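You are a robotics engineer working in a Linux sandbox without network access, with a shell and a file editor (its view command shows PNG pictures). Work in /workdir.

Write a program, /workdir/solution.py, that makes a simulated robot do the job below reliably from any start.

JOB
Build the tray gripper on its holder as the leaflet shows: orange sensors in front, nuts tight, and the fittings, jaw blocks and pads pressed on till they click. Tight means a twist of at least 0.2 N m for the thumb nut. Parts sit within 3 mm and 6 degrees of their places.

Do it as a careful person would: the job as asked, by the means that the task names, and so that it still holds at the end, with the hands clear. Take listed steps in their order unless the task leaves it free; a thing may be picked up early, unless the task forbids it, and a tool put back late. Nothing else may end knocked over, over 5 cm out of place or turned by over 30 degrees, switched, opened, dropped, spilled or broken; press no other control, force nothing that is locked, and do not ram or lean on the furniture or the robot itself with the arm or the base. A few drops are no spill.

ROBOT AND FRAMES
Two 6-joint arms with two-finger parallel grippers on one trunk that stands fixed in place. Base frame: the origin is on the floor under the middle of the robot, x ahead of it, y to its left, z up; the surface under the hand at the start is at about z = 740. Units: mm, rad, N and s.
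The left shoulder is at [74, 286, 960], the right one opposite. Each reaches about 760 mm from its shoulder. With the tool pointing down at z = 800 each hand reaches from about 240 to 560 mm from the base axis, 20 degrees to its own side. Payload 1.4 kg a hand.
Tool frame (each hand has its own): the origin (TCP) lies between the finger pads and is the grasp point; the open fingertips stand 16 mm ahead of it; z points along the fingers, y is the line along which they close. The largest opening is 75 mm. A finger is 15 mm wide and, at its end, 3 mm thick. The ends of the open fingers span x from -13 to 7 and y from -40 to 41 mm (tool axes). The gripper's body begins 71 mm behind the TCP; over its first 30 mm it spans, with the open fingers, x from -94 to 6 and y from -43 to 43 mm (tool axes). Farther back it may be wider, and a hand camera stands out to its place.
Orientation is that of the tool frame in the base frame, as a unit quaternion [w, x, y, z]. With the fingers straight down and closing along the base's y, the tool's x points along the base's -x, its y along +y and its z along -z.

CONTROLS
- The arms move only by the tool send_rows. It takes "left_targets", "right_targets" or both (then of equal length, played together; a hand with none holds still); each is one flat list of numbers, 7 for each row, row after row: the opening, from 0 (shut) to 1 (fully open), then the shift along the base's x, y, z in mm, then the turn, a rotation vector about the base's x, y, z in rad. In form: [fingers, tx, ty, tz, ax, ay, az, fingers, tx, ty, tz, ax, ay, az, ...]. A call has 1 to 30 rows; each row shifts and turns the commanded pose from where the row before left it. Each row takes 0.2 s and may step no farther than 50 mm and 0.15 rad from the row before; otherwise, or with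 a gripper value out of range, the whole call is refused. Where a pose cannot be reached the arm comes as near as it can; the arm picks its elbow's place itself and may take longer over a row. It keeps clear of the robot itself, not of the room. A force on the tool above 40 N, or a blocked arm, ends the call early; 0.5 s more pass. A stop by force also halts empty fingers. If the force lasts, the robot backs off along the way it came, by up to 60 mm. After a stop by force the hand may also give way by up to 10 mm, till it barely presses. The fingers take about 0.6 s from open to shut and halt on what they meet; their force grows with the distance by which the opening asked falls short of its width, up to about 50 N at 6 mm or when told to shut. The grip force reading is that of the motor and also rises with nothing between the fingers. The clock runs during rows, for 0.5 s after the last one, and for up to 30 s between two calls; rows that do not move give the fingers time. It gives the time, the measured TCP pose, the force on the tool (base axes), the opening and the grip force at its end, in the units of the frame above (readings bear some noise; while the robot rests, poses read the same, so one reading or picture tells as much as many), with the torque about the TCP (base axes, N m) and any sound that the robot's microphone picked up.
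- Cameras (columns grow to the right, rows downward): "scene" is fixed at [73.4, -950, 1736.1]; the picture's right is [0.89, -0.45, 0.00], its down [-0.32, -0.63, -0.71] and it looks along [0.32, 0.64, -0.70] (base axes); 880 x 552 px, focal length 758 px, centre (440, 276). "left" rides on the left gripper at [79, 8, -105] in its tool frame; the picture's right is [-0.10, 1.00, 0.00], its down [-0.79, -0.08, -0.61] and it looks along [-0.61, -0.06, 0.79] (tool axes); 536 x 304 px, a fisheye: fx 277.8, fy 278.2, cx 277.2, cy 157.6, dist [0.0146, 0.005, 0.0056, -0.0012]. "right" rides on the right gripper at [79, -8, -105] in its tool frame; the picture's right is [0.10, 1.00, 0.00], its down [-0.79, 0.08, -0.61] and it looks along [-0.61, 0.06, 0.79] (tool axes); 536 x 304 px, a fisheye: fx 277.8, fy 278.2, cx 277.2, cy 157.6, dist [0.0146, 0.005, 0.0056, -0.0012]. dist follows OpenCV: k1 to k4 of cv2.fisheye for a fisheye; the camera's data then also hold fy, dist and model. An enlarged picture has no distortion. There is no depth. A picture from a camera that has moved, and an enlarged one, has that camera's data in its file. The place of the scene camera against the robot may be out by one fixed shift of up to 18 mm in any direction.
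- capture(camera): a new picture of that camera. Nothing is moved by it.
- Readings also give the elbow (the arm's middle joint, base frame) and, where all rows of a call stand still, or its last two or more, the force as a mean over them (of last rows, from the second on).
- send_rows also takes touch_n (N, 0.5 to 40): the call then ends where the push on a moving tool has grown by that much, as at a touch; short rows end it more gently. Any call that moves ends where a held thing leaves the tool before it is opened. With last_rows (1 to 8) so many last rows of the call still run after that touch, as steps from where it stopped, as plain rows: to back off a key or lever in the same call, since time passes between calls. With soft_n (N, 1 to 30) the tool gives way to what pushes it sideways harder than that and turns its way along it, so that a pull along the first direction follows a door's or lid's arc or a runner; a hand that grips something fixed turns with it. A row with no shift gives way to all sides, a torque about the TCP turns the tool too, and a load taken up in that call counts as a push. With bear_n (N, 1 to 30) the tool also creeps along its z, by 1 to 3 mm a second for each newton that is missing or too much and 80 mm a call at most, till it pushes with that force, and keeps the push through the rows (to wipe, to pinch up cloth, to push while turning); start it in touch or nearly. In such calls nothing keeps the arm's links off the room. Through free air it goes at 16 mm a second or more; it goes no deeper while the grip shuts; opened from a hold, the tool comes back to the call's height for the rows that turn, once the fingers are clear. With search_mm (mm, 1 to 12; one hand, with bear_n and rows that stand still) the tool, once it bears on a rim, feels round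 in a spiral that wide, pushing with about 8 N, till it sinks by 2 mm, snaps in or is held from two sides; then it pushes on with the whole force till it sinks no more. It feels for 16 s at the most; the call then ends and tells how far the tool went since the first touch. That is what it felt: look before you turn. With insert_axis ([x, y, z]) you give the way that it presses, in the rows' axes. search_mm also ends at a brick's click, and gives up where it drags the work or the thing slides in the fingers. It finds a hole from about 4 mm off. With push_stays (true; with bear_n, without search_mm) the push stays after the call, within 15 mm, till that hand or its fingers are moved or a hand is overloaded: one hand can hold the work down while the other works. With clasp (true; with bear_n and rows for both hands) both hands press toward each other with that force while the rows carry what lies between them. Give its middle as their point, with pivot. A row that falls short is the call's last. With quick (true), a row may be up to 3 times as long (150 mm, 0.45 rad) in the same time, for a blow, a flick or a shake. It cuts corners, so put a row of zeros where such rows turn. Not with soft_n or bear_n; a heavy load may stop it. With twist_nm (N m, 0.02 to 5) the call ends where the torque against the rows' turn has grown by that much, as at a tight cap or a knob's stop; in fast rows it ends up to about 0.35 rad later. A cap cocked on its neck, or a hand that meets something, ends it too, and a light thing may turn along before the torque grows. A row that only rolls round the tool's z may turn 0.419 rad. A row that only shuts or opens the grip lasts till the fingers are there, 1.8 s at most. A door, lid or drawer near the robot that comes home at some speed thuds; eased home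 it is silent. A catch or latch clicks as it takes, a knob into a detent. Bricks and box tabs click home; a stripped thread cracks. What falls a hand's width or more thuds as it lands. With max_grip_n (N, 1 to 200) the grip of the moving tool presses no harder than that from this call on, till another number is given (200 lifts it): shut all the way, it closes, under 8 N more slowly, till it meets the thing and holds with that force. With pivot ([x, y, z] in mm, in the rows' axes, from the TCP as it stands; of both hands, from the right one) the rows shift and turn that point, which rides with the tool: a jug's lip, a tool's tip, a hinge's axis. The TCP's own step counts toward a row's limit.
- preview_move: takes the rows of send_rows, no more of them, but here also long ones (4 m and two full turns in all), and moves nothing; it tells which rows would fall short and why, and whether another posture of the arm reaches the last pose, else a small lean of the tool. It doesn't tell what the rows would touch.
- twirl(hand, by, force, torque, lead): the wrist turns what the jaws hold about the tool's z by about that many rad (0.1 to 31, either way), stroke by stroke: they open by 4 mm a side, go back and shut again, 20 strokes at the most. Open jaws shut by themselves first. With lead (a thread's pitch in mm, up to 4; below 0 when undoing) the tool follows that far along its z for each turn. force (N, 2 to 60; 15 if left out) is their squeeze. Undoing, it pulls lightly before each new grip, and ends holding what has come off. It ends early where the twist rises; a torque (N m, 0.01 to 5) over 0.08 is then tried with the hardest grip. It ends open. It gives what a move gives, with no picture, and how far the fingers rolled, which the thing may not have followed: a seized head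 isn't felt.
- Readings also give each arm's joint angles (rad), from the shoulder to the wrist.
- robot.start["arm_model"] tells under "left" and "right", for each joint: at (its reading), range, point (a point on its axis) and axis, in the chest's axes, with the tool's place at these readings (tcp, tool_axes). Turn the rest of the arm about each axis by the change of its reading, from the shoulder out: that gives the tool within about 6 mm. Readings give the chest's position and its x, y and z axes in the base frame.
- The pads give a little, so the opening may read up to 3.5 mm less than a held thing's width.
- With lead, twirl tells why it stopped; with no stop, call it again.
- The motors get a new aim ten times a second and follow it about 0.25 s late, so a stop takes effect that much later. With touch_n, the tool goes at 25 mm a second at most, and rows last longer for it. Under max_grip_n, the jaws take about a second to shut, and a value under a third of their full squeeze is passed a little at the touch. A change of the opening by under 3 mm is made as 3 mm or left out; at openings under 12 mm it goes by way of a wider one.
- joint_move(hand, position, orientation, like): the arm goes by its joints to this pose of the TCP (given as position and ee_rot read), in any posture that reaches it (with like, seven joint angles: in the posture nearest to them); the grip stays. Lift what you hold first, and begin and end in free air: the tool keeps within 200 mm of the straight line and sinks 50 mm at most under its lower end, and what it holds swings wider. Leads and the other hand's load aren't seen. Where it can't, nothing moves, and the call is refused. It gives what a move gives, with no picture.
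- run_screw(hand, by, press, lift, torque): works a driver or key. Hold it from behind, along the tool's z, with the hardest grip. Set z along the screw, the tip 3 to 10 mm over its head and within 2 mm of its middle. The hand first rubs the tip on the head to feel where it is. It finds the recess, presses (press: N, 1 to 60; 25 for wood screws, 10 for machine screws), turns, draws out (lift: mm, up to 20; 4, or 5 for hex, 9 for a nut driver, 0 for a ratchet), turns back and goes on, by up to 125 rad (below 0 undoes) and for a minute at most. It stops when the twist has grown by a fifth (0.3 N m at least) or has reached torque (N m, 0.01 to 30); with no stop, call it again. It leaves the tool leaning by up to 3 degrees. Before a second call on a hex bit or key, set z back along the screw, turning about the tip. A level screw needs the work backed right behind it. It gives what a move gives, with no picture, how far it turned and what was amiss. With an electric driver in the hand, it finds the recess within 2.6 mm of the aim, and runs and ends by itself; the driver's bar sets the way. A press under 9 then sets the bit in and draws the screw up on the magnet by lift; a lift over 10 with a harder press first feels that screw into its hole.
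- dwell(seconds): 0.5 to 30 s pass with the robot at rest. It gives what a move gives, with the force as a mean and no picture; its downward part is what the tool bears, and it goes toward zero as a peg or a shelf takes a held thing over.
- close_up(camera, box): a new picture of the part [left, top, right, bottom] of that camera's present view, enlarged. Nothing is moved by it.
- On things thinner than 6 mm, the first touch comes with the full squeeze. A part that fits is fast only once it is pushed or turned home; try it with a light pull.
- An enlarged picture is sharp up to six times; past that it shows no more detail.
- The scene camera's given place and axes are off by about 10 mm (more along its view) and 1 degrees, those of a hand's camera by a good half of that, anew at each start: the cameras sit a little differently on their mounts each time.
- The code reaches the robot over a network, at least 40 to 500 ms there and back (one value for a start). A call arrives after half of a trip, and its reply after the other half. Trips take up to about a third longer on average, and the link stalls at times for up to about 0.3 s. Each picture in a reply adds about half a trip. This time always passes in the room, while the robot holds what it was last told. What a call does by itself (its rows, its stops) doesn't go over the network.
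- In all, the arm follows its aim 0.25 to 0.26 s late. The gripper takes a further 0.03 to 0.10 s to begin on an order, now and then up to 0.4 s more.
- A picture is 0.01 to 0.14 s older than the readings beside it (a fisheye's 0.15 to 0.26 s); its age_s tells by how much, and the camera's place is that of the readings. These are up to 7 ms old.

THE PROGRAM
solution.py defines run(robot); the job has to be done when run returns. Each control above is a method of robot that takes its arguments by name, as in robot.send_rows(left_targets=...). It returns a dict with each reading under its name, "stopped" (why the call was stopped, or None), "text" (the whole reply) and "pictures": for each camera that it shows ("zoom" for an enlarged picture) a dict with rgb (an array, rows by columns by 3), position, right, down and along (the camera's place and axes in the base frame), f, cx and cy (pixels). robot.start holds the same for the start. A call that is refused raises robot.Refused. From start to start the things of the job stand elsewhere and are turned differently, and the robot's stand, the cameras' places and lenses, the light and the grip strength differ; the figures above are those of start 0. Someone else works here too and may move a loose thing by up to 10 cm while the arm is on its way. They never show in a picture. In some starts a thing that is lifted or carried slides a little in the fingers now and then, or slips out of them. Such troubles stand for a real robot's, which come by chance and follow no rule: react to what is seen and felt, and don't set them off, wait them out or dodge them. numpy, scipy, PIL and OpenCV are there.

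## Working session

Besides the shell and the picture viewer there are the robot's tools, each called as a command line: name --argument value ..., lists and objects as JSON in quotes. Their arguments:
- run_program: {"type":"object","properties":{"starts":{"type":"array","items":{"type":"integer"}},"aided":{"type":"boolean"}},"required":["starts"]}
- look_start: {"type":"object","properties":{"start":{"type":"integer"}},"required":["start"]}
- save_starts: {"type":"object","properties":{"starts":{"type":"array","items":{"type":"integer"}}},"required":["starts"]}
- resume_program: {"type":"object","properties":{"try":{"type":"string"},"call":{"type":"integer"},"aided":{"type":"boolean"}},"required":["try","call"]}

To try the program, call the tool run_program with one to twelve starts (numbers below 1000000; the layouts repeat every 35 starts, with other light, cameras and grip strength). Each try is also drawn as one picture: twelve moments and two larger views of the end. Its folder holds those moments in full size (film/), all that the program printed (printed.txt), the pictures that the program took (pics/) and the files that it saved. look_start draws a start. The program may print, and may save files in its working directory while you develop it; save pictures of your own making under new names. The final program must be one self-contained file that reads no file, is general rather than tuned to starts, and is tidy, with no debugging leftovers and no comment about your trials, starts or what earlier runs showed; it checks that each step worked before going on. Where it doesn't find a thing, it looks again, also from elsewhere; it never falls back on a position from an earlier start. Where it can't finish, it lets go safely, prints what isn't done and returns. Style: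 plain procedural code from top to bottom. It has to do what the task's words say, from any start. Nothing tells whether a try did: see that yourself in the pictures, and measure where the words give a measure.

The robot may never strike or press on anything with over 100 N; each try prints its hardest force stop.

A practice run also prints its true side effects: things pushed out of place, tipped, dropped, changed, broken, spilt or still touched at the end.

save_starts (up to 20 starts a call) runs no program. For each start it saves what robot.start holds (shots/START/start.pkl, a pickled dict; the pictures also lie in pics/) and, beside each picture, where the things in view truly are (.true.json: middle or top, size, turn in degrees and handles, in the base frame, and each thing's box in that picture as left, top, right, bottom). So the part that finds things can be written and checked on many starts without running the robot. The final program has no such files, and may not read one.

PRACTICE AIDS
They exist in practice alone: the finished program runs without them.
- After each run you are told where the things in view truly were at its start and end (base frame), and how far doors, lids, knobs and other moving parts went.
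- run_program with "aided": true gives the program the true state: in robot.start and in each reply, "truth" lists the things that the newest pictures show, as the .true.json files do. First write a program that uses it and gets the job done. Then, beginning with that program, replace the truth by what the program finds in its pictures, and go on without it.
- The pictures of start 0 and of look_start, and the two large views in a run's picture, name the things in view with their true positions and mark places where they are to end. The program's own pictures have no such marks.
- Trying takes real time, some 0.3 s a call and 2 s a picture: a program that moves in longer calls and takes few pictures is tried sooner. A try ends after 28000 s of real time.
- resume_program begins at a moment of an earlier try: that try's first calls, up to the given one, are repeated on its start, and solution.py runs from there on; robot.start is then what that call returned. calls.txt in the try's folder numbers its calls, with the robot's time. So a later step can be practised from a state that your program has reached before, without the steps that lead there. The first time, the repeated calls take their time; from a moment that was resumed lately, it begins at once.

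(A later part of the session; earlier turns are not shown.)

```bash
cd /workdir && cat src/30_arm.py src/40_filter.py src/60_plan.py
```

```text
# ---------------------------------------------------------------------------------- the arms
# Joint values: swing, upper arm from the vertical, elbow bend, wrist pitch, side tilt, roll.

BASE = {"left": np.array([60., 300., 960.]), "right": np.array([60., -300., 960.])}
UPPER_ARM, FOREARM, WRIST_LINK, FOREARM_KINK = 264., 252.3, 74., .2402
WRIST = np.array([-43.7, 0., -166.3])  # in the tool frame
LOWEST = np.array([-1.9, -.9, .2, -1.47, -1.45, -1.99])
HIGHEST = np.array([1.9, 1.9, 2.65, 1.47, 1.45, 1.99])
PARKED = {"left": np.array([.85, -.2, 1.75, 1.1, 0., 0.]), "right": np.array([-.85, -.2, 1.75, 1.1, 0., 0.])}


def joints_for(hand, T, bias=0.):
    """The joint values of tool frames, and how far their readings keep from the limits (below 0: out of reach)."""
    w, z = apply(T, WRIST) - BASE[hand], T[..., :3, 2]
    swing = np.arctan2(w[..., 1], w[..., 0])
    out = np.stack([np.cos(swing), np.sin(swing), 0 * swing], axis=-1)
    side = np.cross(Z, out)
    lean = (z * side).sum(-1)
    pitch = np.arctan2((z * out).sum(-1), z[..., 2]) % (2 * np.pi)
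    r = (w * out).sum(-1) - 20 - WRIST_LINK * np.sin(pitch)
    h = w[..., 2] - WRIST_LINK * np.cos(pitch)
    cosine = (r * r + h * h - UPPER_ARM ** 2 - FOREARM ** 2) / (2 * UPPER_ARM * FOREARM)
    bend = np.arccos(np.clip(cosine, -1, 1))
    upper = np.arctan2(r, h) - np.arctan2(FOREARM * np.sin(bend), UPPER_ARM + FOREARM * np.cos(bend))
    level = side - z * lean[..., None]
    roll = np.arctan2((level * T[..., :3, 0]).sum(-1), (level * T[..., :3, 1]).sum(-1))
    q = np.stack([swing, upper, bend, pitch - upper - bend - FOREARM_KINK, np.arcsin(np.clip(lean, -1, 1)), roll], axis=-1)
    return q, np.minimum(q - bias - LOWEST, HIGHEST - q + bias).min(-1)


def skeleton(hand, q):
    """The tool frames of joint values, with a point on each joint's axis and the axes."""
    swing, upper, bend, wrist, lean, roll = (q[..., i, None] for i in range(6))
    out = np.cos(swing) * X + np.sin(swing) * Y
    side = np.cross(Z, out)
    link = [np.sin(a) * out + np.cos(a) * Z for a in (upper, upper + bend, upper + bend + FOREARM_KINK + wrist)]
    shoulder = BASE[hand] + 20 * out
    elbow = shoulder + UPPER_ARM * link[0]
    cuff = elbow + FOREARM * link[1]
    centre = cuff + WRIST_LINK * link[2]
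    z = np.cos(lean) * link[2] + np.sin(lean) * side
    level = np.cos(lean) * side - np.sin(lean) * link[2]
    y = np.cos(roll) * level + np.sin(roll) * np.cross(z, level)
    R = np.stack([np.cross(y, z), y, z], axis=-1)
    points = np.stack([BASE[hand] + 0 * out, shoulder, elbow, cuff, centre, centre], axis=-2)
    axes = np.stack([Z + 0 * out, side, side, side, np.cross(link[2], side), z], axis=-2)
    return frame(R, centre - R @ WRIST), points, axes


def gravity_torques(T, points, axes, load):
    """The torque of the links' weight and of the load (kg) on each joint, in N m."""
    masses = (((points[1] + points[2]) / 2, 1.4, 2), ((points[2] + points[3]) / 2, 1., 3), (points[3], .45, 4),
              (points[4], .4, 5), (apply(T, (-40, 0, -100)), .9, 6), (T[:3, 3], load, 6))
    return sum((np.cross(p - points, -Z) * axes).sum(1) * mass * 9.81e-3 * (np.arange(6) < joints) for p, mass, joints in masses)


# ---------------------------------------------------------------------------------- the estimate
# world["x"] and world["P"] are the mean and covariance of all errors. An arm has, per joint, an
# offset, a give under weight, a play by direction and a wobble that changes as it moves. A thing
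# (a camera too) has a small twist on its frame, which is given in the frame of what it is on.

WOBBLE = np.array([.05, .05, .06, .15, .15, .15]) * DEG
ARM_MEAN = np.r_[np.zeros(6), 0, .03, .02, .6, .3, .3, -.08, -.02, -.02, -.03, -.05, -.03, np.zeros(6)] * DEG
ARM_SIGMA = np.r_[np.r_[.8, .6, .6, 2, 2, 2, 0, .05, .06, .4, .5, .5, .05, .04, .04, .1, .1, .1] * DEG, WOBBLE]


def new_errors(mean, covariance):
    """Adds entries to the estimate and gives their slice."""
    n = len(world["x"])
    world["x"] = np.r_[world["x"], mean]
    world["P"] = np.pad(world["P"], (0, len(mean)))
    world["P"][n:, n:] = covariance
    return slice(n, len(world["x"]))


def new_thing(kind):
    return {"kind": kind, "at": new_errors(np.zeros(6), np.eye(6)), "on": None, "base": np.eye(4), "known": False, "done": False}


def locate_hand(arm, read):
    """The true tool frame for a reading, and how it changes with the estimate."""
    _, points, axes = skeleton(arm["name"], joints_for(arm["name"], read)[0])
    load = KINDS[arm["holds"]["kind"]]["mass"] if arm["holds"] else 0
    factors = np.array([np.ones(6), gravity_torques(read, points, axes, load), arm["lag"], np.ones(6)])
    errors = (world["x"][arm["at"]].reshape(4, 6) * factors).sum(0)
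    T, J = np.eye(4), np.zeros((6, len(world["x"])))
    J[:, arm["at"]] = np.tile(np.c_[np.cross(points, axes), axes].T, 4) * factors.ravel()
    for point, axis, error in zip(points, axes, errors):
        R = turn(axis * error)
        T = T @ frame(R, point - R @ point)
    return T @ read, J


def locate(thing):
    """The frame of an arm's tool or of a thing in the base frame, and how it changes with the estimate."""
    if thing is None:
        return np.eye(4), np.zeros((6, len(world["x"])))
    if thing["kind"] == "hand":
        return locate_hand(thing, thing["read"])
    T, J = locate(thing["on"])
    T = T @ thing["base"] @ twist(world["x"][thing["at"]])
    J[:, thing["at"]] += adjoint(T)
    return T, J


def pose(thing):
    return locate(thing)[0]


def middle(thing):
    return apply(pose(thing), SHAPES[thing["kind"]]["middle"])


def relation(thing, other):
    """The frame of a thing in that of another, and how it changes (as a twist of the thing)."""
    (T, J), (U, K) = locate(thing), locate(other)
    return inverse(U) @ T, adjoint(inverse(T)) @ (J - K)


def reading_for(arm, T):
    """What the arm reads when its tool truly is at T."""
    read = T
    for _ in range(4):
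        read = read @ inverse(locate_hand(arm, read)[0]) @ T
    return read


def put(thing, on, base, covariance):
    """Gives a thing a new place and forgets the old one."""
    at = thing["at"]
    thing.update(on=on, base=base, known=True)
    world["x"][at], world["P"][at], world["P"][:, at] = 0, 0, 0
    world["P"][at, at] = covariance


def attach(thing, on, spin=np.eye(4)):
    """Lets a thing ride on something else, from where it is; spin moves its frame within its own symmetry."""
    base, H = relation(thing, on)
    A = np.eye(len(world["x"]))
    A[thing["at"]] = adjoint(inverse(spin)) @ H
    world["P"] = A @ world["P"] @ A.T
    world["x"][thing["at"]] = 0
    thing.update(on=on, base=base @ spin)


def loosen(thing, covariance):
    world["P"][thing["at"], thing["at"]] += covariance


def play(thing, along, around, point=None):
    """A covariance for a thing that shifts and turns about its middle, with the axes of the base frame."""
    A = adjoint(frame(pose(thing)[:3, :3].T, SHAPES[thing["kind"]]["middle"] if point is None else point))
    return without_spin(thing["kind"], A @ spread(np.zeros(3), along, around) @ A.T)


def without_spin(kind, covariance):
    keep = np.r_[np.ones(5), 1e-2 if KINDS[kind].get("sides") == ROUND else 1]
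    return covariance * np.outer(keep, keep)


def shake(arm, amount, extra=0.):
    """After a move of that many rad, part of the wobble is new."""
    at, kept = slice(arm["at"].stop - 6, arm["at"].stop), np.exp(-amount / .6)
    world["x"][at] *= kept
    world["P"][at] *= kept
    world["P"][:, at] *= kept
    world["P"][at, at] += np.diag(WOBBLE ** 2) * (1 - kept ** 2 + extra)


def correct(measure, weight, pull=0.):
    """Takes in a measurement: measure() gives values h and their change; they cost h.weight.h / 2 - pull.h."""
    x, P = world["x"].copy(), world["P"]
    for _ in range(3):
        h, H = measure()
        gain = P @ H.T @ np.linalg.inv(np.eye(len(h)) + weight @ H @ P @ H.T)
        world["x"] = x + gain @ (pull - weight @ (h - H @ (world["x"] - x)))
    P = P - gain @ weight @ (H @ P)
    world["P"] = (P + P.T) / 2


def correct_relation(thing, other, T, weight, pull=0.):
    """Takes in that a thing is at T in the frame of another, in the directions that have weight."""
    def measure():
        U, H = relation(thing, other)
        return untwist(inverse(T) @ U), H
    correct(measure, weight, pull)


def things(*kinds):
    return [t for t in world["things"] if t["known"] and (not kinds or t["kind"] in kinds)]


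def bodies(but=()):
    """The shapes and frames of all that stands about."""
    return [(SHAPES[t["kind"]], pose(t)) for t in things() if not any(t is b for b in but)] + [(SHELF, np.eye(4))]


# ---------------------------------------------------------------------------------- keeping clear

def finger_at(z, column):
    return np.interp(z, FINGER[::-1, 0], FINGER[::-1, column])


def hand_balls(hand):
    """Balls that fill a gripper: x, y, z, radius, and the side to which they move as it opens."""
    balls = [(x, y, -76, 15, 0) for x in (-85, -59, -32, -6) for y in (-33, -11, 11, 33)]
    balls += [(-44, 0, -110, 33, 0), (-44, 0, -140, 33, 0), (89, 8 if hand == "left" else -8, -119, 16, 0)]
    balls += [(x, 0, -119, 10, 0) for x in (0, 22, 44, 66)]
    for z in (14.8, 11.5, 7.5, 2.5, -3, -10, -18, -27, -37, -50):
        r, back = finger_at(z, 2) / 2, finger_at(z, 1)
        for x in np.linspace(back + r, 6 - r, int((6 - back - 2 * r) / (2.5 + 1.5 * r)) + 2):
            balls += [(x, side * r, z, r, side) for side in (-1, 1)]
    return np.array(balls, float)


BALLS = {hand: hand_balls(hand) for hand in HANDS}


def balls_at(hand, T, gap):
    """The centres and radii of a gripper's balls; the farther from the tips, the more room they are given."""
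    balls = BALLS[hand]
    centres = balls[:, :3] + np.multiply.outer(np.multiply.outer(gap, balls[:, 4] / 2), Y)
    return apply(T, centres), balls[:, 3] + .03 * length(balls[:, :3] - 16 * Z).clip(10, 120) - .3


def arm_balls(hand, q):
    joints = skeleton(hand, q)[1]
    elbow, cuff, wrist = (joints[..., i, None, :] for i in (2, 3, 4))
    return np.concatenate([elbow + (cuff - elbow) * np.linspace(0, 1, 6)[:, None], wrist], axis=-2), np.r_[np.full(6, 50.), 46.]


def distance_to(body, points):
    """A lower bound for how far points, in a shape's frame, are from it."""
    best = np.inf
    for planes, (low, high) in zip(body["planes"], body["boxes"]):
        boxed = length(np.maximum(0, np.maximum(low - points, points - high)))
        depth = depth_outside(planes, points)
        best = np.minimum(best, np.where(boxed > 0, np.maximum(depth, boxed), depth))
    return best


def clearance(centres, radii, obstacles, enough):
    """For each set of balls, how far it keeps from the table and the obstacles, up to enough."""
    points, radii = centres.reshape(-1, 3), np.broadcast_to(radii, centres.shape[:-1]).ravel()
    room = np.minimum(points[:, 2] - radii - TABLE, enough)
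    x, y, floor, reach = points[:, 0].copy(), points[:, 1].copy(), points[:, 2] - radii - enough, radii + enough
    for body, T in obstacles:
        corners = apply(T, body["corners"])
        low, high = corners.min(0), corners.max(0)
        near = np.flatnonzero((floor < high[2]) & (np.abs(y - (low[1] + high[1]) / 2) < reach + (high[1] - low[1]) / 2))
        near = near[np.abs(x[near] - (low[0] + high[0]) / 2) < reach[near] + (high[0] - low[0]) / 2]
        if len(near):
            room[near] = np.minimum(room[near], distance_to(body, apply(inverse(T), points[near])) - radii[near])
    return room.reshape(centres.shape[:-1]).min(-1)


def robot_clearance(hand, T, gap, obstacles, enough, load=None):
    """How far an arm with its tool at the frames T keeps from the obstacles; load: points that ride on the tool."""
    sets = [balls_at(hand, T, gap), arm_balls(hand, joints_for(hand, T)[0])]
    sets += [] if load is None else [(apply(T, load), np.zeros(len(load)))]
    return clearance(np.concatenate([s[0] for s in sets], axis=-2), np.concatenate([s[1] for s in sets]), obstacles, enough)


def bias_of(arm, read=None):
    """By how much an arm's joints truly stand off their readings."""
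    read = arm["read"] if read is None else read
    return joints_for(arm["name"], locate_hand(arm, read)[0])[0] - joints_for(arm["name"], read)[0]


def load_points(arm):
    if arm["holds"] is None:
        return None
    body = SHAPES[arm["holds"]["kind"]]
    return apply(relation(arm["holds"], arm)[0], np.vstack([body["corners"][::3], body["edges"][::4, :3]]))


def shortest_route(costs):
    """The cheapest chain of stops from stop 0 to stop 1, or None."""
    best, before = costs[0].copy(), np.zeros(len(costs), int)
    for _ in range(4):
        through = best[:, None] + costs
        before = np.where(through.min(0) < best - 1e-9, through.argmin(0), before)
        best = np.minimum(best, through.min(0))
    route = [1]
    while route[0]:
        route.insert(0, before[route[0]])
    return route if np.isfinite(best[1]) else None


def find_path(arm, goal, gap):
    """Joint values that lead an arm's tool to the frame goal and keep clear, or None."""
    hand, load = arm["name"], load_points(arm)
    obstacles, ends = bodies(but=[arm["holds"]]), np.array([pose(arm), goal])
    inward = unit((BASE[hand] - ends[:, :3, 3]) * [1, 1, 0])
    stops = [shift(up * Z + back * way) @ T for T, way in zip(ends, inward) for up in (0, 40, 90, 160) for back in (0, 70, 150) if up or back]
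    stops += [shift(up * Z) @ T @ shift(-45 * Z) for T in ends for up in (0, 50)]
    q_ends, (q, margin) = joints_for(hand, ends)[0], joints_for(hand, np.array(stops), bias_of(arm))
    high = [np.r_[e[0], upper, 1.4, wrist, e[4] / 2, e[5]] for e in q_ends for upper, wrist in ((0, 1.1), (.25, .5))]
    q = np.vstack([q_ends, q[margin > 0], high])
    tips = skeleton(hand, q)[0][:, :3, 3]
    tight = robot_clearance(hand, ends, gap, obstacles, 14, load) - 1
    for ample, growth in ((13, .2), (8, .05), (3, 0)):
        costs, checked = np.maximum(length(tips[:, None] - tips) / 300, np.abs(q[:, None] - q).max(-1) * .9) + .15, set()
        while (route := shortest_route(costs)) and len(checked) < 240:
            legs = [leg for leg in zip(route, route[1:]) if leg not in checked]
            if not legs:
                return q[route]
            for i, j in legs:
                T = skeleton(hand, np.linspace(q[i], q[j], int(costs[i, j] * 30) + 2))[0]
                needed = np.minimum(ample, (tight + growth * length(T[:, None, :3, 3] - tips[:2])).min(1))
                if (robot_clearance(hand, T, gap, obstacles, 14, load) < needed).any():
                    costs[i, j] = costs[j, i] = np.inf
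                checked |= {(i, j), (j, i)}
    return None


# ---------------------------------------------------------------------------------- choosing grips

BACK_OFF = 42.  # how far the open hand backs off a part along the fingers


def grips_of(kind):
    """The ways to hold a part: tool frames in the part's frame, the widths and the costs."""
    if kind in world["grips"]:
        return world["grips"][kind]
    body, facts, found = SHAPES[kind], KINDS[kind], []
    for point, axis, width, halves, cost in facts["pinches"]:
        grid = np.meshgrid(*(np.linspace(-h, h, int(2 * h) + 1) for h in halves))
        pinched = np.stack(grid, axis=-1).reshape(-1, 3) + point
        for y in (axis,) if facts["sides"] > 2 else (axis, -axis):
            z = X if axis[2] else -Z
            for R in turn(np.outer(np.arange(40) * 9 * DEG, y)) @ np.c_[np.cross(y, z), y, z]:
                for depth in (2, 8, 12.5, 16.5):
                    T = frame(R, point - depth * R[:, 2])
                    u, _, w = apply(inverse(T), pinched).T
                    touching = pinched[(u < 5.6) & (u > finger_at(w, 1) + .4) & (w < 15.6) & (w > -16)]
                    hold = np.sqrt(12 * touching.var(0).sum()) if len(touching) > 2 else 0
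                    if hold > 3:
                        lever = length((touching.mean(0) - body["middle"]) * (1 - np.abs(axis)))
                        found.append((T, width, cost + (14 + 4 * facts["mass"] * lever) / hold))
    frames, widths, costs = (np.array(column) for column in zip(*found))
    centres, _ = balls_at("left", frames, widths + 1.5)
    radii = BALLS["left"][:, 3] + 5 * (BALLS["left"][:, 4] == 0)
    fine = (distance_to(body, centres) - radii).min(1) > 0
    world["grips"][kind] = {"frames": frames[fine], "widths": widths[fine], "costs": costs[fine]}
    return world["grips"][kind]


def opening_for(width):
    return np.minimum(width + 10., 75.)


def spins_of(kind, seated=False):
    sides = ROUND if seated and kind == "nut" else KINDS[kind]["sides"]
    return about(Z, np.arange(sides) * 2 * np.pi / sides)


def posture_costs(hand, tools, way_out, bias):
    """What it costs to work with the tool at these frames, apart from obstacles; infinite out of reach."""
    margin = joints_for(hand, tools, bias)[1]
    near = margin > 0
    for T in (tools[near] @ shift(-BACK_OFF * Z), shift(way_out) @ tools[near]):
        margin[near] = np.minimum(margin[near], joints_for(hand, T, bias)[1] + .02)
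    view = np.arcsin(tools[..., 2, :3] @ unit(np.array([79., 0., -105.])))
    costs = ((view - 46 * DEG) / (30 * DEG)) ** 2 + 2 * tools[..., 2, 1] ** 2 + .1 / (np.maximum(margin, 0) + .03)
    return np.where(margin > .025, costs, np.inf)


def tool_costs(hand, tools, gaps, way_out, obstacles):
    """What it costs to take or leave a part with the tool at these frames; infinite where the arm cannot."""
    cost = posture_costs(hand, tools, way_out, bias_of(world[hand]))
    gaps = np.broadcast_to(gaps, cost.shape)
    for before, after, needed in ((0 * Z, 0 * Z, 1.), (0 * Z, -BACK_OFF * Z, 4.), (way_out, 0 * Z, 2.), (0 * Z, -.4 * BACK_OFF * Z, 1.5)):
        near = np.isfinite(cost)
        if near.any():
            room = robot_clearance(hand, shift(before) @ tools[near] @ shift(after), gaps[near], obstacles, 8) - needed
            cost[near] += np.where(room > 0, .5 / (np.abs(room) + .3), np.inf)
    return cost


def station_costs(thing, T, way_out, seated=False):
    """The cost of taking or leaving a part at the frame T, by arm, grip and spin of the part."""
    grips, obstacles = grips_of(thing["kind"]), bodies(but=[thing])
    tools = T @ spins_of(thing["kind"], seated) @ grips["frames"][:, None]
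    return np.array([tool_costs(hand, tools, opening_for(grips["widths"])[:, None], way_out, obstacles) for hand in HANDS])


def way_out_of(thing):
    """The shift that frees a part from where it is."""
    if thing["on"] is None:
        return 30 * Z
    return pose(thing)[:3, 2] * (KINDS[thing["kind"]]["travel"] + 12)


def free_spots(thing):
    """Open places on the table, spread over its near part."""
    grid = np.stack(np.meshgrid(np.arange(290, 561, 18.), np.arange(-396, 397, 18.), [TABLE + 5]), axis=-1).reshape(-1, 3)
    room = np.min([distance_to(body, apply(inverse(T), grid)) for body, T in bodies(but=[thing])], axis=0)
    room = np.minimum(room - SHAPES[thing["kind"]]["radius"], 70)
    cells = (grid[:, 0] > 420) * 100 + np.round(grid[:, 1] / 150)
    best = [np.flatnonzero(cells == c)[room[cells == c].argmax()] for c in np.unique(cells)]
    return [grid[i, :2] for i in best if room[i] > 14]


def layovers(thing):
    """Frames in which a part may be set down on its way, with rough costs by arm and grip."""
    kind, grips, spots = thing["kind"], grips_of(thing["kind"]), free_spots(thing)
    frames, costs = [], []
    for rest, price in KINDS[kind]["layovers"]:
        upright_round = KINDS[kind]["sides"] > 2 and abs(rest[2, 2]) > .9
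        places = np.array([resting(kind, about(Z, yaw * DEG) @ rest, *spot) for spot in spots
                           for yaw in range(0, 1 if upright_round else 360, 20)])
        tools = spins_of(kind)[:None if KINDS[kind]["sides"] > 2 else 1] @ grips["frames"][:, None]
        gaps = np.broadcast_to(opening_for(grips["widths"])[:, None], tools.shape[:2])
        room = clearance(*balls_at("left", places[0] @ tools, gaps), [], 8) - 1
        cost = np.full((len(places), 2) + room.shape, np.inf, np.float32)
        for i, hand in enumerate(HANDS):
            postures = posture_costs(hand, places[:, None] @ tools[room > 0], 30 * Z, bias_of(world[hand]))
            cost[:, i][:, room > 0] = postures + .5 / (room[room > 0] + .3) + price / 2
        frames.append(places)
        costs.append(cost.min(-1))
    return np.concatenate(frames), np.concatenate(costs), np.repeat([p for _, p in KINDS[kind]["layovers"]], [len(f) for f in frames])


def plan(thing, seat, at_seat, shunned):
    """The next leg of a part's way to its seat: cost, arm, grip, where it goes and whether that is the seat."""
    kind, grips, leg = thing["kind"], grips_of(thing["kind"]), 5.
    start = station_costs(thing, pose(thing), way_out_of(thing))
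    taking = start.min(-1) + grips["costs"] + shunned
    onward, stop = at_seat.min(-1), np.full(taking.shape, -1)
    exact = {}
    if (taking + onward).min() > taking.min() + onward.min() + leg + 2:
        frames, rough, prices = layovers(thing)
        for _ in range(14):
            onward, stop, routes = at_seat.min(-1), np.full(taking.shape, -1), []
            for _ in range(3):
                leaving = (rough + (onward + grips["costs"])).reshape(len(frames), -1)
                routes.append((stop, leaving.argmin(1)))
                through = rough + (leaving.min(1) + leg)[:, None, None]
                stop = np.where(through.min(0) < onward, through.argmin(0), stop)
                onward = np.minimum(onward, through.min(0))
            unsure, i = [], stop.flat[(taking + onward).argmin()]
            for earlier, choices in routes[::-1]:
                if i >= 0:
                    unsure += [i] * (i not in exact)
                    i = earlier.flat[choices[i]]
            for i in unsure:
                exact[i] = station_costs(thing, frames[i], 30 * Z)
                rough[i] = exact[i].min(-1) + prices[i] / 2
            if not unsure:
                break
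        onward[(stop >= 0) & ~np.isin(stop, list(exact))] = np.inf
    h, g = np.unravel_index((taking + onward).argmin(), taking.shape)
    if not np.isfinite(taking[h, g] + onward[h, g]):
        return None
    i, spin = stop[h, g], spins_of(kind)[start[h, g].argmin()]
    target = seat @ spins_of(kind, True)[at_seat[h, g].argmin()] if i < 0 else frames[i] @ spins_of(kind)[exact[i][h, g].argmin()]
    return {"cost": taking[h, g] + onward[h, g], "arm": world[HANDS[h]], "choice": (h, g), "spin": spin, "grip": grips["frames"][g],
            "width": grips["widths"][g], "target": target, "final": i < 0}
```

```bash
cd /workdir && cat src/70_motion.py
```

```text
# ---------------------------------------------------------------------------------- moving

def tool_reading(reply, hand):
    w, x, y, z = reply[hand + "_ee_rot"]
    return frame(Rotation.from_quat([x, y, z, w]).as_matrix(), reply[hand + "_position"])


def note(reply):
    """Takes over the readings of a reply."""
    for hand in HANDS:
        arm = world[hand]
        arm.update(read=tool_reading(reply, hand), gap=reply[hand + "_finger_gap"], force=np.array(reply[hand + "_force"]))
        if arm["holds"] and arm["gap"] < arm["width"] - 5:
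            arm["holds"].update(known=False, on=None)
            arm["holds"] = None
    world["clicks"] += reply["text"].count("click")


def send(arm, frames=(), rest=1, **options):
    """Sends the tool through frames, given as it would read them, and lets it rest. Gives the last reply."""
    hand, frames = arm["name"], np.array([arm["read"], *frames])
    steps = [np.r_[b[:3, 3] - a[:3, 3], turn_vector(b[:3, :3] @ a[:3, :3].T)] for a, b in zip(frames, frames[1:])]
    rows = [[arm["opening"], *map(float, step)] for step in steps + [np.zeros(6)] * rest]
    for i in range(0, len(rows), 30):
        reply = world["robot"].send_rows(**{hand + "_targets": sum(rows[i:i + 30], [])}, **options)
        note(reply)
        if reply["stopped"]:
            break
    q = joints_for(hand, frames if len(frames) > 1 and not reply["stopped"] else np.array([frames[0], arm["read"]]))[0]
    for change in np.diff(q, axis=0):
        arm["lag"] = np.clip(arm["lag"] + change / .0016, -1, 1)
    shake(arm, np.abs(q[-1] - q[0]).max(), .02)
    return reply


def set_jaws(arm, gap):
    arm["opening"] = float(gap) / 75
    return send(arm)


def glide(arm, goal, pace=14., **options):
    """Moves the tool straight to a frame, by that many mm a row."""
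    start, end = arm["read"], reading_for(arm, goal)
    way, spin = end[:3, 3] - start[:3, 3], turn_vector(end[:3, :3] @ start[:3, :3].T)
    count = int(max(length(way) / pace, length(spin) / .08)) + 1
    shares = np.arange(1., count + 1)[:, None] / count
    return send(arm, frame(turn(shares * spin) @ start[:3, :3], start[:3, 3] + shares * way), **options)


def miss(arm, goal, point=16 * Z):
    """How far a point of the tool is from where it would be with the tool at goal, and the angle between the two."""
    T = pose(arm)
    return length(apply(T, point) - apply(goal, point)), length(turn_vector(T[:3, :3].T @ goal[:3, :3]))


def creep(arm, goal, within, point=16 * Z):
    """Glides to a frame, and corrects once more if the joints' friction leaves the tool off it."""
    for _ in range(2):
        distance, angle = miss(arm, goal, point)
        if distance < within and angle < within * DEG:
            break
        share = 1 - .25 * (distance < 2)
        if glide(arm, pose(arm) @ twist(share * untwist(inverse(pose(arm)) @ goal)))["stopped"]:
            break


def push(arm, way, force, pace=3.):
    """Moves the tool by up to way, until it meets that force. Tells whether it did."""
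    start, count = arm["read"], int(length(way) / pace) + 1
    if send(arm, shift(np.outer(np.arange(1, count + 1) / count, way)) @ start, 0, touch_n=force)["stopped"]:
        return True
    beyond = start[:3, 3] + way - arm["read"][:3, 3]
    if length(beyond) > 2.5:
        send(arm, shift(np.outer([-.5, -1], beyond)) @ arm["read"], 0)
    return False


def follow(arm, path):
    """Goes along true joint values, more slowly round their corners."""
    hand, q = arm["name"], [path[0]]
    for a, b in zip(path, path[1:]):
        T = skeleton(hand, np.linspace(a, b, 41))[0]
        turns = length(turn_vector(T[1:, :3, :3] @ np.swapaxes(T[:-1, :3, :3], 1, 2)))
        way = np.r_[0, np.cumsum(np.maximum(length(np.diff(T[:, :3, 3], axis=0)) / 44, turns / .13))]
        spent = np.r_[0, np.cumsum(np.diff(way) / np.minimum(.4 + .6 * np.minimum(way[1:], way[-1] - way[:-1]), 1))]
        q += list(np.linspace(a, b, 41)[0] + np.outer(
            np.interp(np.linspace(0, spent[-1], int(spent[-1]) + 2)[1:], spent, np.linspace(0, 1, 41)), b - a))
    biases = np.linspace(bias_of(arm), bias_of(arm, reading_for(arm, skeleton(hand, path[-1])[0])), len(q))
    return not send(arm, skeleton(hand, np.array(q) - biases)[0][1:], rest=2)["stopped"]


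def travel(arm, goal, gap=None):
    """Takes the tool to a frame on a free way, with the other arm parked. Opens empty fingers to gap on the way."""
    other = world[HANDS[arm["name"] == "left"]]
    if not other["parked"] and goal is not None:
        travel(other, None)
    arm["parked"] = goal is None
    goal = skeleton(arm["name"], PARKED[arm["name"]])[0] if goal is None else goal
    load = arm["holds"]
    if gap is not None:
        arm["opening"] = float(gap) / 75
    for _ in range(2):
        path = find_path(arm, goal, max(arm["gap"], gap or 0))
        if path is None or arm["holds"] is not load:
            return False
        if follow(arm, path) and miss(arm, goal)[0] < 6:
            return arm["holds"] is load
    return False


# ---------------------------------------------------------------------------------- looking

def snap(arm, pixels=None, least=45):
    """A picture of an arm's camera: the whole view, or a close-up that takes in these pixels of it."""
    robot, hand = world["robot"], arm["name"]
    world["pictures"] += 1
    if pixels is None:
        return read_picture(arm, robot.capture(camera=hand)["pictures"][hand])
    size = arm["lens"]["size"]
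    low, high = np.clip(pixels.min(0), 0, size), np.clip(pixels.max(0), 0, size)
    half = int(np.clip((high - low).max() / 2 + 8, least, size[1] / 2))
    centre = np.clip((low + high) / 2, half, size - half).astype(int)
    return read_picture(arm, robot.close_up(camera=hand, box=np.r_[centre - half, centre + half].tolist())["pictures"]["zoom"])


def look_at(arm, points, but=(), least=70):
    """A close-up of points in the base frame, with the bearings that it gives taken in."""
    pic = snap(arm, project(arm["lens"], apply(inverse(pose(arm["camera"])), points)), least)
    observe_fingers(pic)
    take_bearings(pic, but)
    return pic


def corners_of(thing):
    return apply(pose(thing), SHAPES[thing["kind"]]["corners"])


def missing():
    """The kinds of which some thing's place is not known, those that are easily told first."""
    return [kind for kind in KINDS if any(t["kind"] == kind and not t["known"] for t in world["things"])]


def inspect(arm, pic):
    """Recognises the fixtures in a whole view, and loose parts in close-ups of the spots that are left."""
    observe_fingers(pic)
    take_bearings(pic)
    free = recognise(pic, [kind for kind in missing() if kind in FIXTURES])
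    eye = pose(arm["camera"])[:3, 3]
    for pixels, _ in blobs(pic, (free > 1) & (pic["colours"][0][..., GREEN] == 0))[:14]:
        distance = length(table_points(pic, pixels).mean(0) - eye)
        if not missing() or distance > 480 or (free[tuple(pixels.astype(int).T[::-1])] > 0).mean() < .4:
            continue
        close = snap(arm, pixels, int(np.clip(18000 / distance, 45, 70)))
        take_bearings(close)
        recognise(close, missing())
        free = open_pixels(pic)


def viewpoints():
    """Tool frames, high over the table, from which the cameras see all of it."""
    rows = ((270, 990, 0), (400, 975, 12), (500, 955, 28))
    order = ((0, 170), (0, 420), (1, 420), (1, 170), (2, 170), (2, 420))
    return [(world[hand], shift((rows[i][0], side * y, rows[i][1])) @ about(Y, (180 - rows[i][2]) * DEG))
            for hand, side in (("right", -1), ("left", 1)) for i, y in order]


def survey():
    """Looks over the table until the place of every thing is known."""
    for arm, T in viewpoints():
        if missing() and travel(arm, T, 75):
            inspect(arm, snap(arm))
```

```bash
cd /workdir && cat src/80_work.py src/90_run.py dev/hook.py dev/e1.py
```

```text
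# ---------------------------------------------------------------------------------- taking and leaving parts

def still_there(pic, thing):
    """Takes in a close look at a part that is about to be gripped; forgets its place if it has gone."""
    if observe(pic, thing, play(thing, (4, 4, 1), 4) if thing["on"] is None else play(thing, 1, 1.5)):
        return True
    if thing["on"] is None:
        thing["known"] = False
        recognise(pic, [thing["kind"]])
    return False


def hold(arm, thing, leg):
    """Takes in that the fingers have shut on a part, which centres it and squares it to their faces."""
    attach(thing, arm, leg["spin"])
    A = adjoint(leg["grip"])
    loosen(thing, A @ spread(np.zeros(3), (.25, 2, .25), (2.5, .6, 2.5)) @ A.T)
    B = adjoint(inverse(leg["grip"]))
    correct_relation(thing, arm, inverse(leg["grip"]), B.T @ np.diag([0, .15 ** -2, 0, (.3 * DEG) ** -2, 0, (.3 * DEG) ** -2]) @ B)
    arm.update(holds=thing, width=leg["width"])


def back_off(arm):
    glide(arm, pose(arm) @ shift(-BACK_OFF * Z), rest=2)


def take(thing, leg):
    """Grips a part as planned and lifts it free. Tells whether the hand holds it."""
    arm, opening = leg["arm"], opening_for(leg["width"])
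    planned = pose(thing) @ leg["spin"] @ leg["grip"]
    if not travel(arm, planned @ shift(-BACK_OFF * Z), opening):
        return False
    pic = look_at(arm, np.vstack([corners_of(thing), pose(arm)[:3, 3]]), [thing])
    if not still_there(pic, thing) or thing["on"] is None and turn_over(pic, thing):
        return False
    tool = pose(thing) @ leg["spin"] @ leg["grip"]
    if length(tool[:3, 3] - planned[:3, 3]) > 2.5:
        if not np.isfinite(tool_costs(arm["name"], tool[None], opening, way_out_of(thing), bodies(but=[thing]))[0]):
            return False
        glide(arm, tool @ shift(-.8 * BACK_OFF * Z))
    if (glide(arm, tool @ shift(-2 * Z), 10)["stopped"]
            or not still_there(look_at(arm, np.vstack([corners_of(thing), pose(arm)[:3, 3]]), [thing]), thing)):
        back_off(arm)
        return False
    creep(arm, pose(thing) @ leg["spin"] @ leg["grip"], .8)
    way_out = way_out_of(thing)
    set_jaws(arm, 0)
    if not -4.5 < arm["gap"] - leg["width"] < 1.5:
        set_jaws(arm, opening)
        back_off(arm)
        return False
    hold(arm, thing, leg)
    glide(arm, shift(way_out) @ pose(arm), 10, rest=0)
    return arm["holds"] is thing


def let_go(arm, on=None):
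    """Opens the fingers, and backs off the part that they held."""
    thing, arm["holds"] = arm["holds"], None
    attach(thing, on)
    set_jaws(arm, opening_for(arm["width"]))
    back_off(arm)


def tool_for(arm, T):
    """The tool frame that brings the held part to T."""
    return T @ inverse(relation(arm["holds"], arm)[0])


def slip(arm):
    """The covariance of a slide of the held part between the fingers."""
    A = adjoint(inverse(relation(arm["holds"], arm)[0]))
    return A @ spread(np.zeros(3), (2.5, .1, 2.5), (.3, 6, .3)) @ A.T


def check_load(arm, points):
    """Looks at the held part and at these points near it. Tells whether the part showed."""
    thing = arm["holds"]
    pic = look_at(arm, np.vstack([corners_of(thing), points]))
    return observe(pic, thing, slip(arm))


def set_down(arm, target):
    """Sets the held part down on the table."""
    thing = arm["holds"]
    if not travel(arm, tool_for(arm, shift(22 * Z) @ target)):
        return False
    check_load(arm, target[:3, 3])
    glide(arm, tool_for(arm, shift(4 * Z) @ target), 10, rest=0)
    if arm["holds"] is not thing:
        return False
    push(arm, -9 * Z, 4, 2.5)
    if arm["holds"] is not thing:
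        return False
    let_go(arm)
    T = pose(thing)
    put(thing, None, resting(thing["kind"], target, *middle(thing)[:2]), np.eye(6))
    put(thing, None, pose(thing), play(thing, (2, 2, .3), (.3, .3, 2)))
    return True


# ---------------------------------------------------------------------------------- putting parts in

def seat_of(step):
    return pose(step["on"]) @ step["seat"]


def height_over(step, thing):
    """How far a part still has to go into its seat."""
    return (inverse(seat_of(step)) @ pose(thing))[2, 3]


def aim(arm, step, spin, height):
    """Looks at the held part and the mouth of its seat, and brings the part that high over the mouth."""
    thing, depth = arm["holds"], KINDS[step["kind"]]["travel"]
    seen = check_load(arm, apply(seat_of(step), np.array([[-12, -12, depth], [12, 12, depth]])))
    if arm["holds"] is thing:
        creep(arm, tool_for(arm, seat_of(step) @ shift((depth + height) * Z) @ spin), .6)
    return seen and arm["holds"] is thing


def push_in(arm, step, force):
    """Pushes the held part along its seat's axis. Gives how far it still has to go."""
    thing = arm["holds"]
    push(arm, -seat_of(step)[:3, 2] * (height_over(step, thing) + 4 + 1.2 * force), force, 3 if force < 10 else 4.5)
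    shake(arm, 0, force / 20)
    return height_over(step, thing)


def feel(arm, step):
    """Lets the hand feel round for the way in."""
    send(arm, rest=2, bear_n=9, search_mm=4, insert_axis=(-seat_of(step)[:3, 2]).tolist())


def enter(arm, step, spin):
    """Lowers the held part into its seat as far as it goes lightly. Tells whether it got there."""
    thing, facts = arm["holds"], KINDS[step["kind"]]
    if not travel(arm, tool_for(arm, seat_of(step) @ shift((facts["travel"] + 12) * Z) @ spin)):
        return False
    aim(arm, step, spin, 3)
    for attempt in range(3):
        if arm["holds"] is thing and aim(arm, step, spin, 2):
            height = push_in(arm, step, 5)
            for _ in range(3):
                if height > facts.get("resists", 0) + 1.8 and (attempt or height < facts["travel"] - 3) and arm["holds"] is thing:
                    feel(arm, step)
                    before, height = height, push_in(arm, step, 5)
                    if height > before - 2:
                        break
            if arm["holds"] is not thing or height < facts.get("resists", 0) + 1.8:
                return arm["holds"] is thing
            glide(arm, shift((facts["travel"] + 4 - height) * seat_of(step)[:3, 2]) @ pose(arm), 8)
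    return False


def seated(arm, thing, step, spin):
    """Looks whether a part that was let go sits in its seat."""
    put(thing, step["on"], step["seat"] @ spin, without_spin(step["kind"], spread(np.zeros(3), .3, (1, 1, .6))))
    pic = look_at(arm, corners_of(thing), [thing])
    return observe(pic, thing, without_spin(step["kind"], spread(np.zeros(3), (.3, .3, 3), 2))) and abs(height_over(step, thing)) < 1.5


def install(arm, step, spin):
    """Puts the held part into its seat."""
    thing, kind = arm["holds"], step["kind"]
    if not enter(arm, step, spin):
        return False
    clicks = world["clicks"]
    if kind in CLICKING:
        push_in(arm, step, 30)
    let_go(arm, step["on"])
    seated(arm, thing, step, spin)
    attach(thing, step["on"], inverse(spin))
    return True


# ---------------------------------------------------------------------------------- the job

def begin(robot):
    """Sets up the estimate from the first readings and pictures."""
    world.clear()
    world.update(robot=robot, x=np.zeros(0), P=np.zeros((0, 0)), random=np.random.default_rng(0), pictures=0, clicks=0, grips={})
    for hand in HANDS:
        world[hand] = {"kind": "hand", "name": hand, "at": new_errors(ARM_MEAN, np.diag(ARM_SIGMA ** 2)), "holds": None,
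                       "lag": np.zeros(6), "green": np.array([-.25, -.16, 4.6]), "opening": 1., "parked": False}
    note(robot.start)
    for hand in HANDS:
        arm, data = world[hand], robot.start["pictures"][hand]
        arm.update(camera=new_thing("camera"), lens=lens_of(data))
        put(arm["camera"], arm, inverse(arm["read"]) @ camera_frame(data), spread(np.zeros(3), 5, .6))
    world["things"] = [new_thing(kind) for kind in FIXTURES + tuple(step[0] for step in STEPS)]
    world["steps"] = [{"kind": kind, "place": place, "under": under, "part": None} for kind, place, under in STEPS]
    for hand in HANDS:
        pic = read_picture(world[hand], robot.start["pictures"][hand])
        observe_fingers(pic)
        take_bearings(pic)
        recognise(pic, FIXTURES)


def fit_part(step):
    """Brings a part to its seat, and tries again after a mishap. Tells whether it sits there."""
    kind, shunned = step["kind"], {}
    for _ in range(8):
        if kind in missing():
            survey()
        parts = [t for t in things(kind) if not t["done"]]
        seat = seat_of(step)
        at_seat = station_costs(parts[0], seat, seat[:3, 2] * (KINDS[kind]["travel"] + 12), True) if parts else None
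        legs = [(leg, t) for t in parts if (leg := plan(t, seat, at_seat, shunned.get(id(t), 0)))]
        if not legs:
            return False
        leg, thing = min(legs, key=lambda pair: pair[0]["cost"])
        arm = leg["arm"]
        if not take(thing, leg):
            continue
        if not leg["final"]:
            set_down(arm, leg["target"])
        elif install(arm, step, inverse(seat) @ leg["target"]):
            step["part"], thing["done"] = thing, True
            return True
    return False


def build():
    """Goes through the leaflet's steps. Gives those that are not done."""
    survey()
    for step in world["steps"]:
        if step["part"] is None:
            below = [s for s in world["steps"] if s["kind"] == step["under"]]
            under = min(below, key=lambda s: length(s["place"][:3, 3] - step["place"][:3, 3]), default=None)
            step["on"] = under["part"] if under else things("holder")[0]
            step["seat"] = inverse(under["place"]) @ step["place"] if under else step["place"]
            if not fit_part(step):
                break


def run(robot):
    begin(robot)
    build()
# ---- dev hook
import os,pickle,time,json,traceback,sys
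NAMES={'adapter plate':'adapter','gripper head':'head','dowel pin':'dowel','finger plate':'plate','lock pin':'pin','tray sensor':'sensor','rubber buffer':'buffer','thumb nut':'nut','air fitting':'fitting','jaw block':'jaw','finger pad':'pad'}
np.set_printoptions(precision=2,suppress=True,linewidth=200)
D=dict(calls=0,t0=time.time(),pic=None,key=None,truth={},clock=0,depth=0,n=0)
_log=open('log.txt','w',buffering=1)
def L(*a): print(f"{time.time()-D['t0']:6.1f} c{D['calls']}"+' '*(1+D['depth']),*a,file=_log)
def _key(r): return 'k%.1f_%d_%d'%(r['clock'],sum(r['left_position'])*10,sum(r['right_position'])*10)
def overlay(pic,rgb):
    im=cv2.convertScaleAbs(np.asarray(rgb)[...,::-1].copy(),alpha=1.25)
    for t in things()+[pic['arm']]:
        body=pic['hand'] if t['kind']=='hand' else SHAPES[t['kind']]
        C=relation(t,pic['arm']['camera'])[0]
        if not inside(pic,project(pic,apply(C,body['edges'][::3,:3]))).any(): continue
        p,d,_=in_view(pic,body,C,bodies(but=[t]))
        col=(0,0,255) if t.get('seen')==pic['no'] else (0,255,255)
        for a in project(pic,apply(C,p)): cv2.circle(im,tuple(int(v) for v in a*16),14,col,-1,cv2.LINE_AA,4)
    return im
def flush():
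    if D['pic'] is not None:
        pic,rgb,n=D['pic'];D['pic']=None;os.makedirs('ov',exist_ok=True)
        cv2.imwrite('ov/%03d.jpg'%n,overlay(pic,rgb),[1,88])
def desc(T): return f"{T[:3,3].round(1)} yaw{np.arctan2(T[1,0],T[0,0])/DEG:.1f} tilt{np.arccos(np.clip(T[2,2],-1,1))/DEG:.1f}"
class Rob:
    def __init__(s,r): s.r=r;s.start=r.start;s.Refused=r.Refused
    def __getattr__(s,name):
        def f(**k):
            flush();r=getattr(s.r,name)(**k);D['calls']+=1
            for t in r.get('truth') or []: D['truth'].setdefault(NAMES.get(t['name'],t['name']),{})[tuple(t.get('centre',()))]=t
            D['last']=r
            if 'clock' in r:
                D['key']=_key(r);D['keycall']=D['calls'];D['clock']=r['clock']
                h=k.get('hand') or ('left' if 'left_targets' in k else 'right');rows=np.reshape(k.get(h+'_targets',np.zeros(7)),(-1,7))
                opt={a:(np.round(b,2).tolist() if isinstance(b,list) else b) for a,b in k.items() if 'targets' not in a}
                known=('left','right','clock','chest','stopped','text','pictures','truth')
                extra={a:b for a,b in r.items() if not a.startswith(known)}
                L(name[:5],h[0],f"n{len(rows)} o{rows[0,0]*75:.0f}",rows[:,1:4].sum(0).round(1),opt or '','->',f"t{r['clock']:.1f}",r[h+'_position'],'F',r[h+'_force'],'T',r[h+'_torque'],'gap',r[h+'_finger_gap'],r[h+'_gripper_force'],(r['stopped'] or '').replace('; the commanded pose is now the measured one',' [reset]').replace("the force on the tool changed by as much as was asked; the commanded pose now lies on the row's line, as far along as the tool got",'TOUCH').replace('stopped in ','').replace(' (right hand)','').replace(' (left hand)',''),extra or '')
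                tx=[l for l in r['text'].split('\n') if l.strip() and not l.startswith(('left','right','clock','chest','stopped'))]
                tx+=[l for l in r['text'].split('\n') if 'since the first' in l and l not in tx]
                if tx: L('   TEXT',' | '.join(tx)[:700])
            return r
        return f
_rp=read_picture
def read_picture(arm,data):
    flush();pic=_rp(arm,data);D['n']+=1;D['pic']=(pic,data['rgb'],D['n']);pic['no']=world['pictures'];L('PIC',D['n'],arm['name'][0],'fish' if 'dist' in pic else 'zoom f%.0f'%pic['f'][0])
    if os.path.exists('/workdir/dev/KEEP'):
        os.makedirs('st',exist_ok=True);pickle.dump((_state(),arm['name'],{k:v for k,v in data.items() if k!='rgb'},cv2.imencode('.png',np.asarray(data['rgb']))[1]),open('st/%03d.pkl'%D['n'],'wb'))
    return pic
_tf=try_fit
def try_fit(pic,thing,extra=0.,body=None):
    f=_tf(pic,thing,extra,body)
    if f:
        C=relation(thing,pic['arm']['camera'])[0];m=SHAPES[thing['kind']]['middle'];d=pose(pic['arm']['camera'])[:3,:3]@(apply(f['C'],m)-apply(C,m))
        L('   fit',thing['kind'],'wide' if np.any(extra) else '',f"n{f['count']} e{f['edges']:.2f} c{f['colours']:.2f} s{f['surprise']:.1f}",d.round(1),f"{length(turn_vector(C[:3,:3].T@f['C'][:3,:3]))/DEG:.1f}deg")
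    return f
def _state():
    w={k:v for k,v in world.items() if k not in('robot','grips')};w['P']=w['P'].copy();return w
def _short(a):
    if isinstance(a,dict): return a.get('name') or a.get('kind') or ('leg' if 'grip' in a else 'pic')
    if isinstance(a,np.ndarray): return desc(a) if a.shape==(4,4) else a.round(2) if a.size<7 else 'arr'
    return round(a,2) if isinstance(a,float) else a if isinstance(a,(int,str,bool,type(None),np.bool_)) else type(a).__name__
def trace(name,snap=False,after=None):
    g=globals()
    if name not in g: return
    f=g[name]
    def w(*a,**k):
        if snap and D['key']:
            os.makedirs('/workdir/snaps',exist_ok=True);pickle.dump(_state(),open(f"/workdir/snaps/{D['key']}.pkl",'wb'));L('SNAP call',D['keycall'])
        L('>',name,*[_short(x) for x in a]);D['depth']+=1
        try: r=f(*a,**k)
        finally: D['depth']-=1
        L('<',name,_short(r),after(r,*a) if after else '');return r
    g[name]=w
trace('settle',after=lambda r,p,t,f:f"{desc(pose(t))} mid {middle(t).round(1)} n{f['count']} e{f['edges']:.2f} c{f['colours']:.2f} sc{f['scale']:.2f}")
for _n in('survey','travel','take','set_down','install','tighten','press_home','put_away','enter','find_again'): trace(_n)
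trace('push_in',after=lambda r,arm,step,f:desc(inverse(seat_of(step))@pose(arm['holds'])) if arm['holds'] else '')
trace('seated',after=lambda r,arm,t,step,spin:desc(inverse(seat_of(step))@pose(t)))
trace('fit_part',True)
trace('plan',after=lambda r,t,*a:f"{middle(t).round()} "+(f"cost{r['cost']:.1f} {r['arm']['name']} w{r['width']} final{r['final']} {desc(r['target'])}" if r else ''))
def report():
    for t in things():
        tr=D['truth'].get(t['kind']);m=middle(t)
        if tr:
            c=min(tr,key=lambda c:length(m-c));L('TRUTH',t['kind'],desc(pose(t)),'err',(m-c).round(1),'true',c,tr[c].get('yaw'),tr[c].get('tilt'))
        else: L('EST',t['kind'],desc(pose(t)))
    L('missing',missing());print('missing',missing())
def main(): build()
def run(robot):
    rob=Rob(robot)
    try:
        if robot.start.get('clock',0)>0:
            world.clear();world.update(pickle.load(open(f"/workdir/snaps/{_key(robot.start)}.pkl",'rb')),robot=rob,grips={});note(robot.start);D['key']=_key(robot.start);D['keycall']=0
        else: begin(rob)
        main()
    except Exception: L(traceback.format_exc());print(traceback.format_exc()[-900:])
    flush();report();print('real %.0f s, clock %.0f, calls %d, pics %d'%(time.time()-D['t0'],D['clock'],D['calls'],D['n']))
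_inst=install
def watch(o,P):
    return snap(o,project(o['lens'],apply(inverse(pose(o['camera'])),P)),45)
def observer(o,p,d=200,el=12,az=60):
    s=1 if o['name']=='left' else -1
    for el in (el,el+6,el+12):
      for tilt in (0,12,24):
        v=np.array([np.cos(az*DEG)*np.cos(el*DEG),-s*np.sin(az*DEG)*np.cos(el*DEG),-np.sin(el*DEG)]);h=unit(v*[1,1,0]);a=(el-37+tilt)*DEG*-1
        z=np.cos(a)*h+np.sin(a)*Z*-1;a2=(el+37+20-tilt)*DEG;z=np.cos(a2)*h-np.sin(a2)*Z;x=-np.sin(a2)*h-np.cos(a2)*Z
        T=frame(np.c_[x,np.cross(z,x),z],np.zeros(3));T[:3,3]=p-d*v-T[:3,:3]@[79,0,-105]
        m=joints_for(o['name'],T)[1];c=robot_clearance(o['name'],T[None],20,bodies(),30)[0];L('obs',el,tilt,m,c)
        if m>.05 and c>15: o['opening']=1.;path=find_path(o,T,75);follow(o,path);return
def install(arm,step,spin):
    if step['kind']!='nut': return _inst(arm,step,spin)
    t=arm['holds'];rel=lambda:L('REL',desc(inverse(seat_of(step))@pose(t)),'tool',desc(pose(arm)))
    travel(arm,tool_for(arm,seat_of(step)@shift(25*Z)@spin));aim(arm,step,spin,3);aim(arm,step,spin,2);push_in(arm,step,5);check_load(arm,middle(t));rel()
    L('SNAPNUT',D['keycall']);world['x_spin']=spin;world['x_arm']=arm['name'];pickle.dump(_state(),open(f"/workdir/snaps/{D['key']}.pkl",'wb'))
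    feel(arm,step);rel();check_load(arm,middle(t));rel()
    return True
def main():
    world['steps']=world['steps'][:5];build()
```

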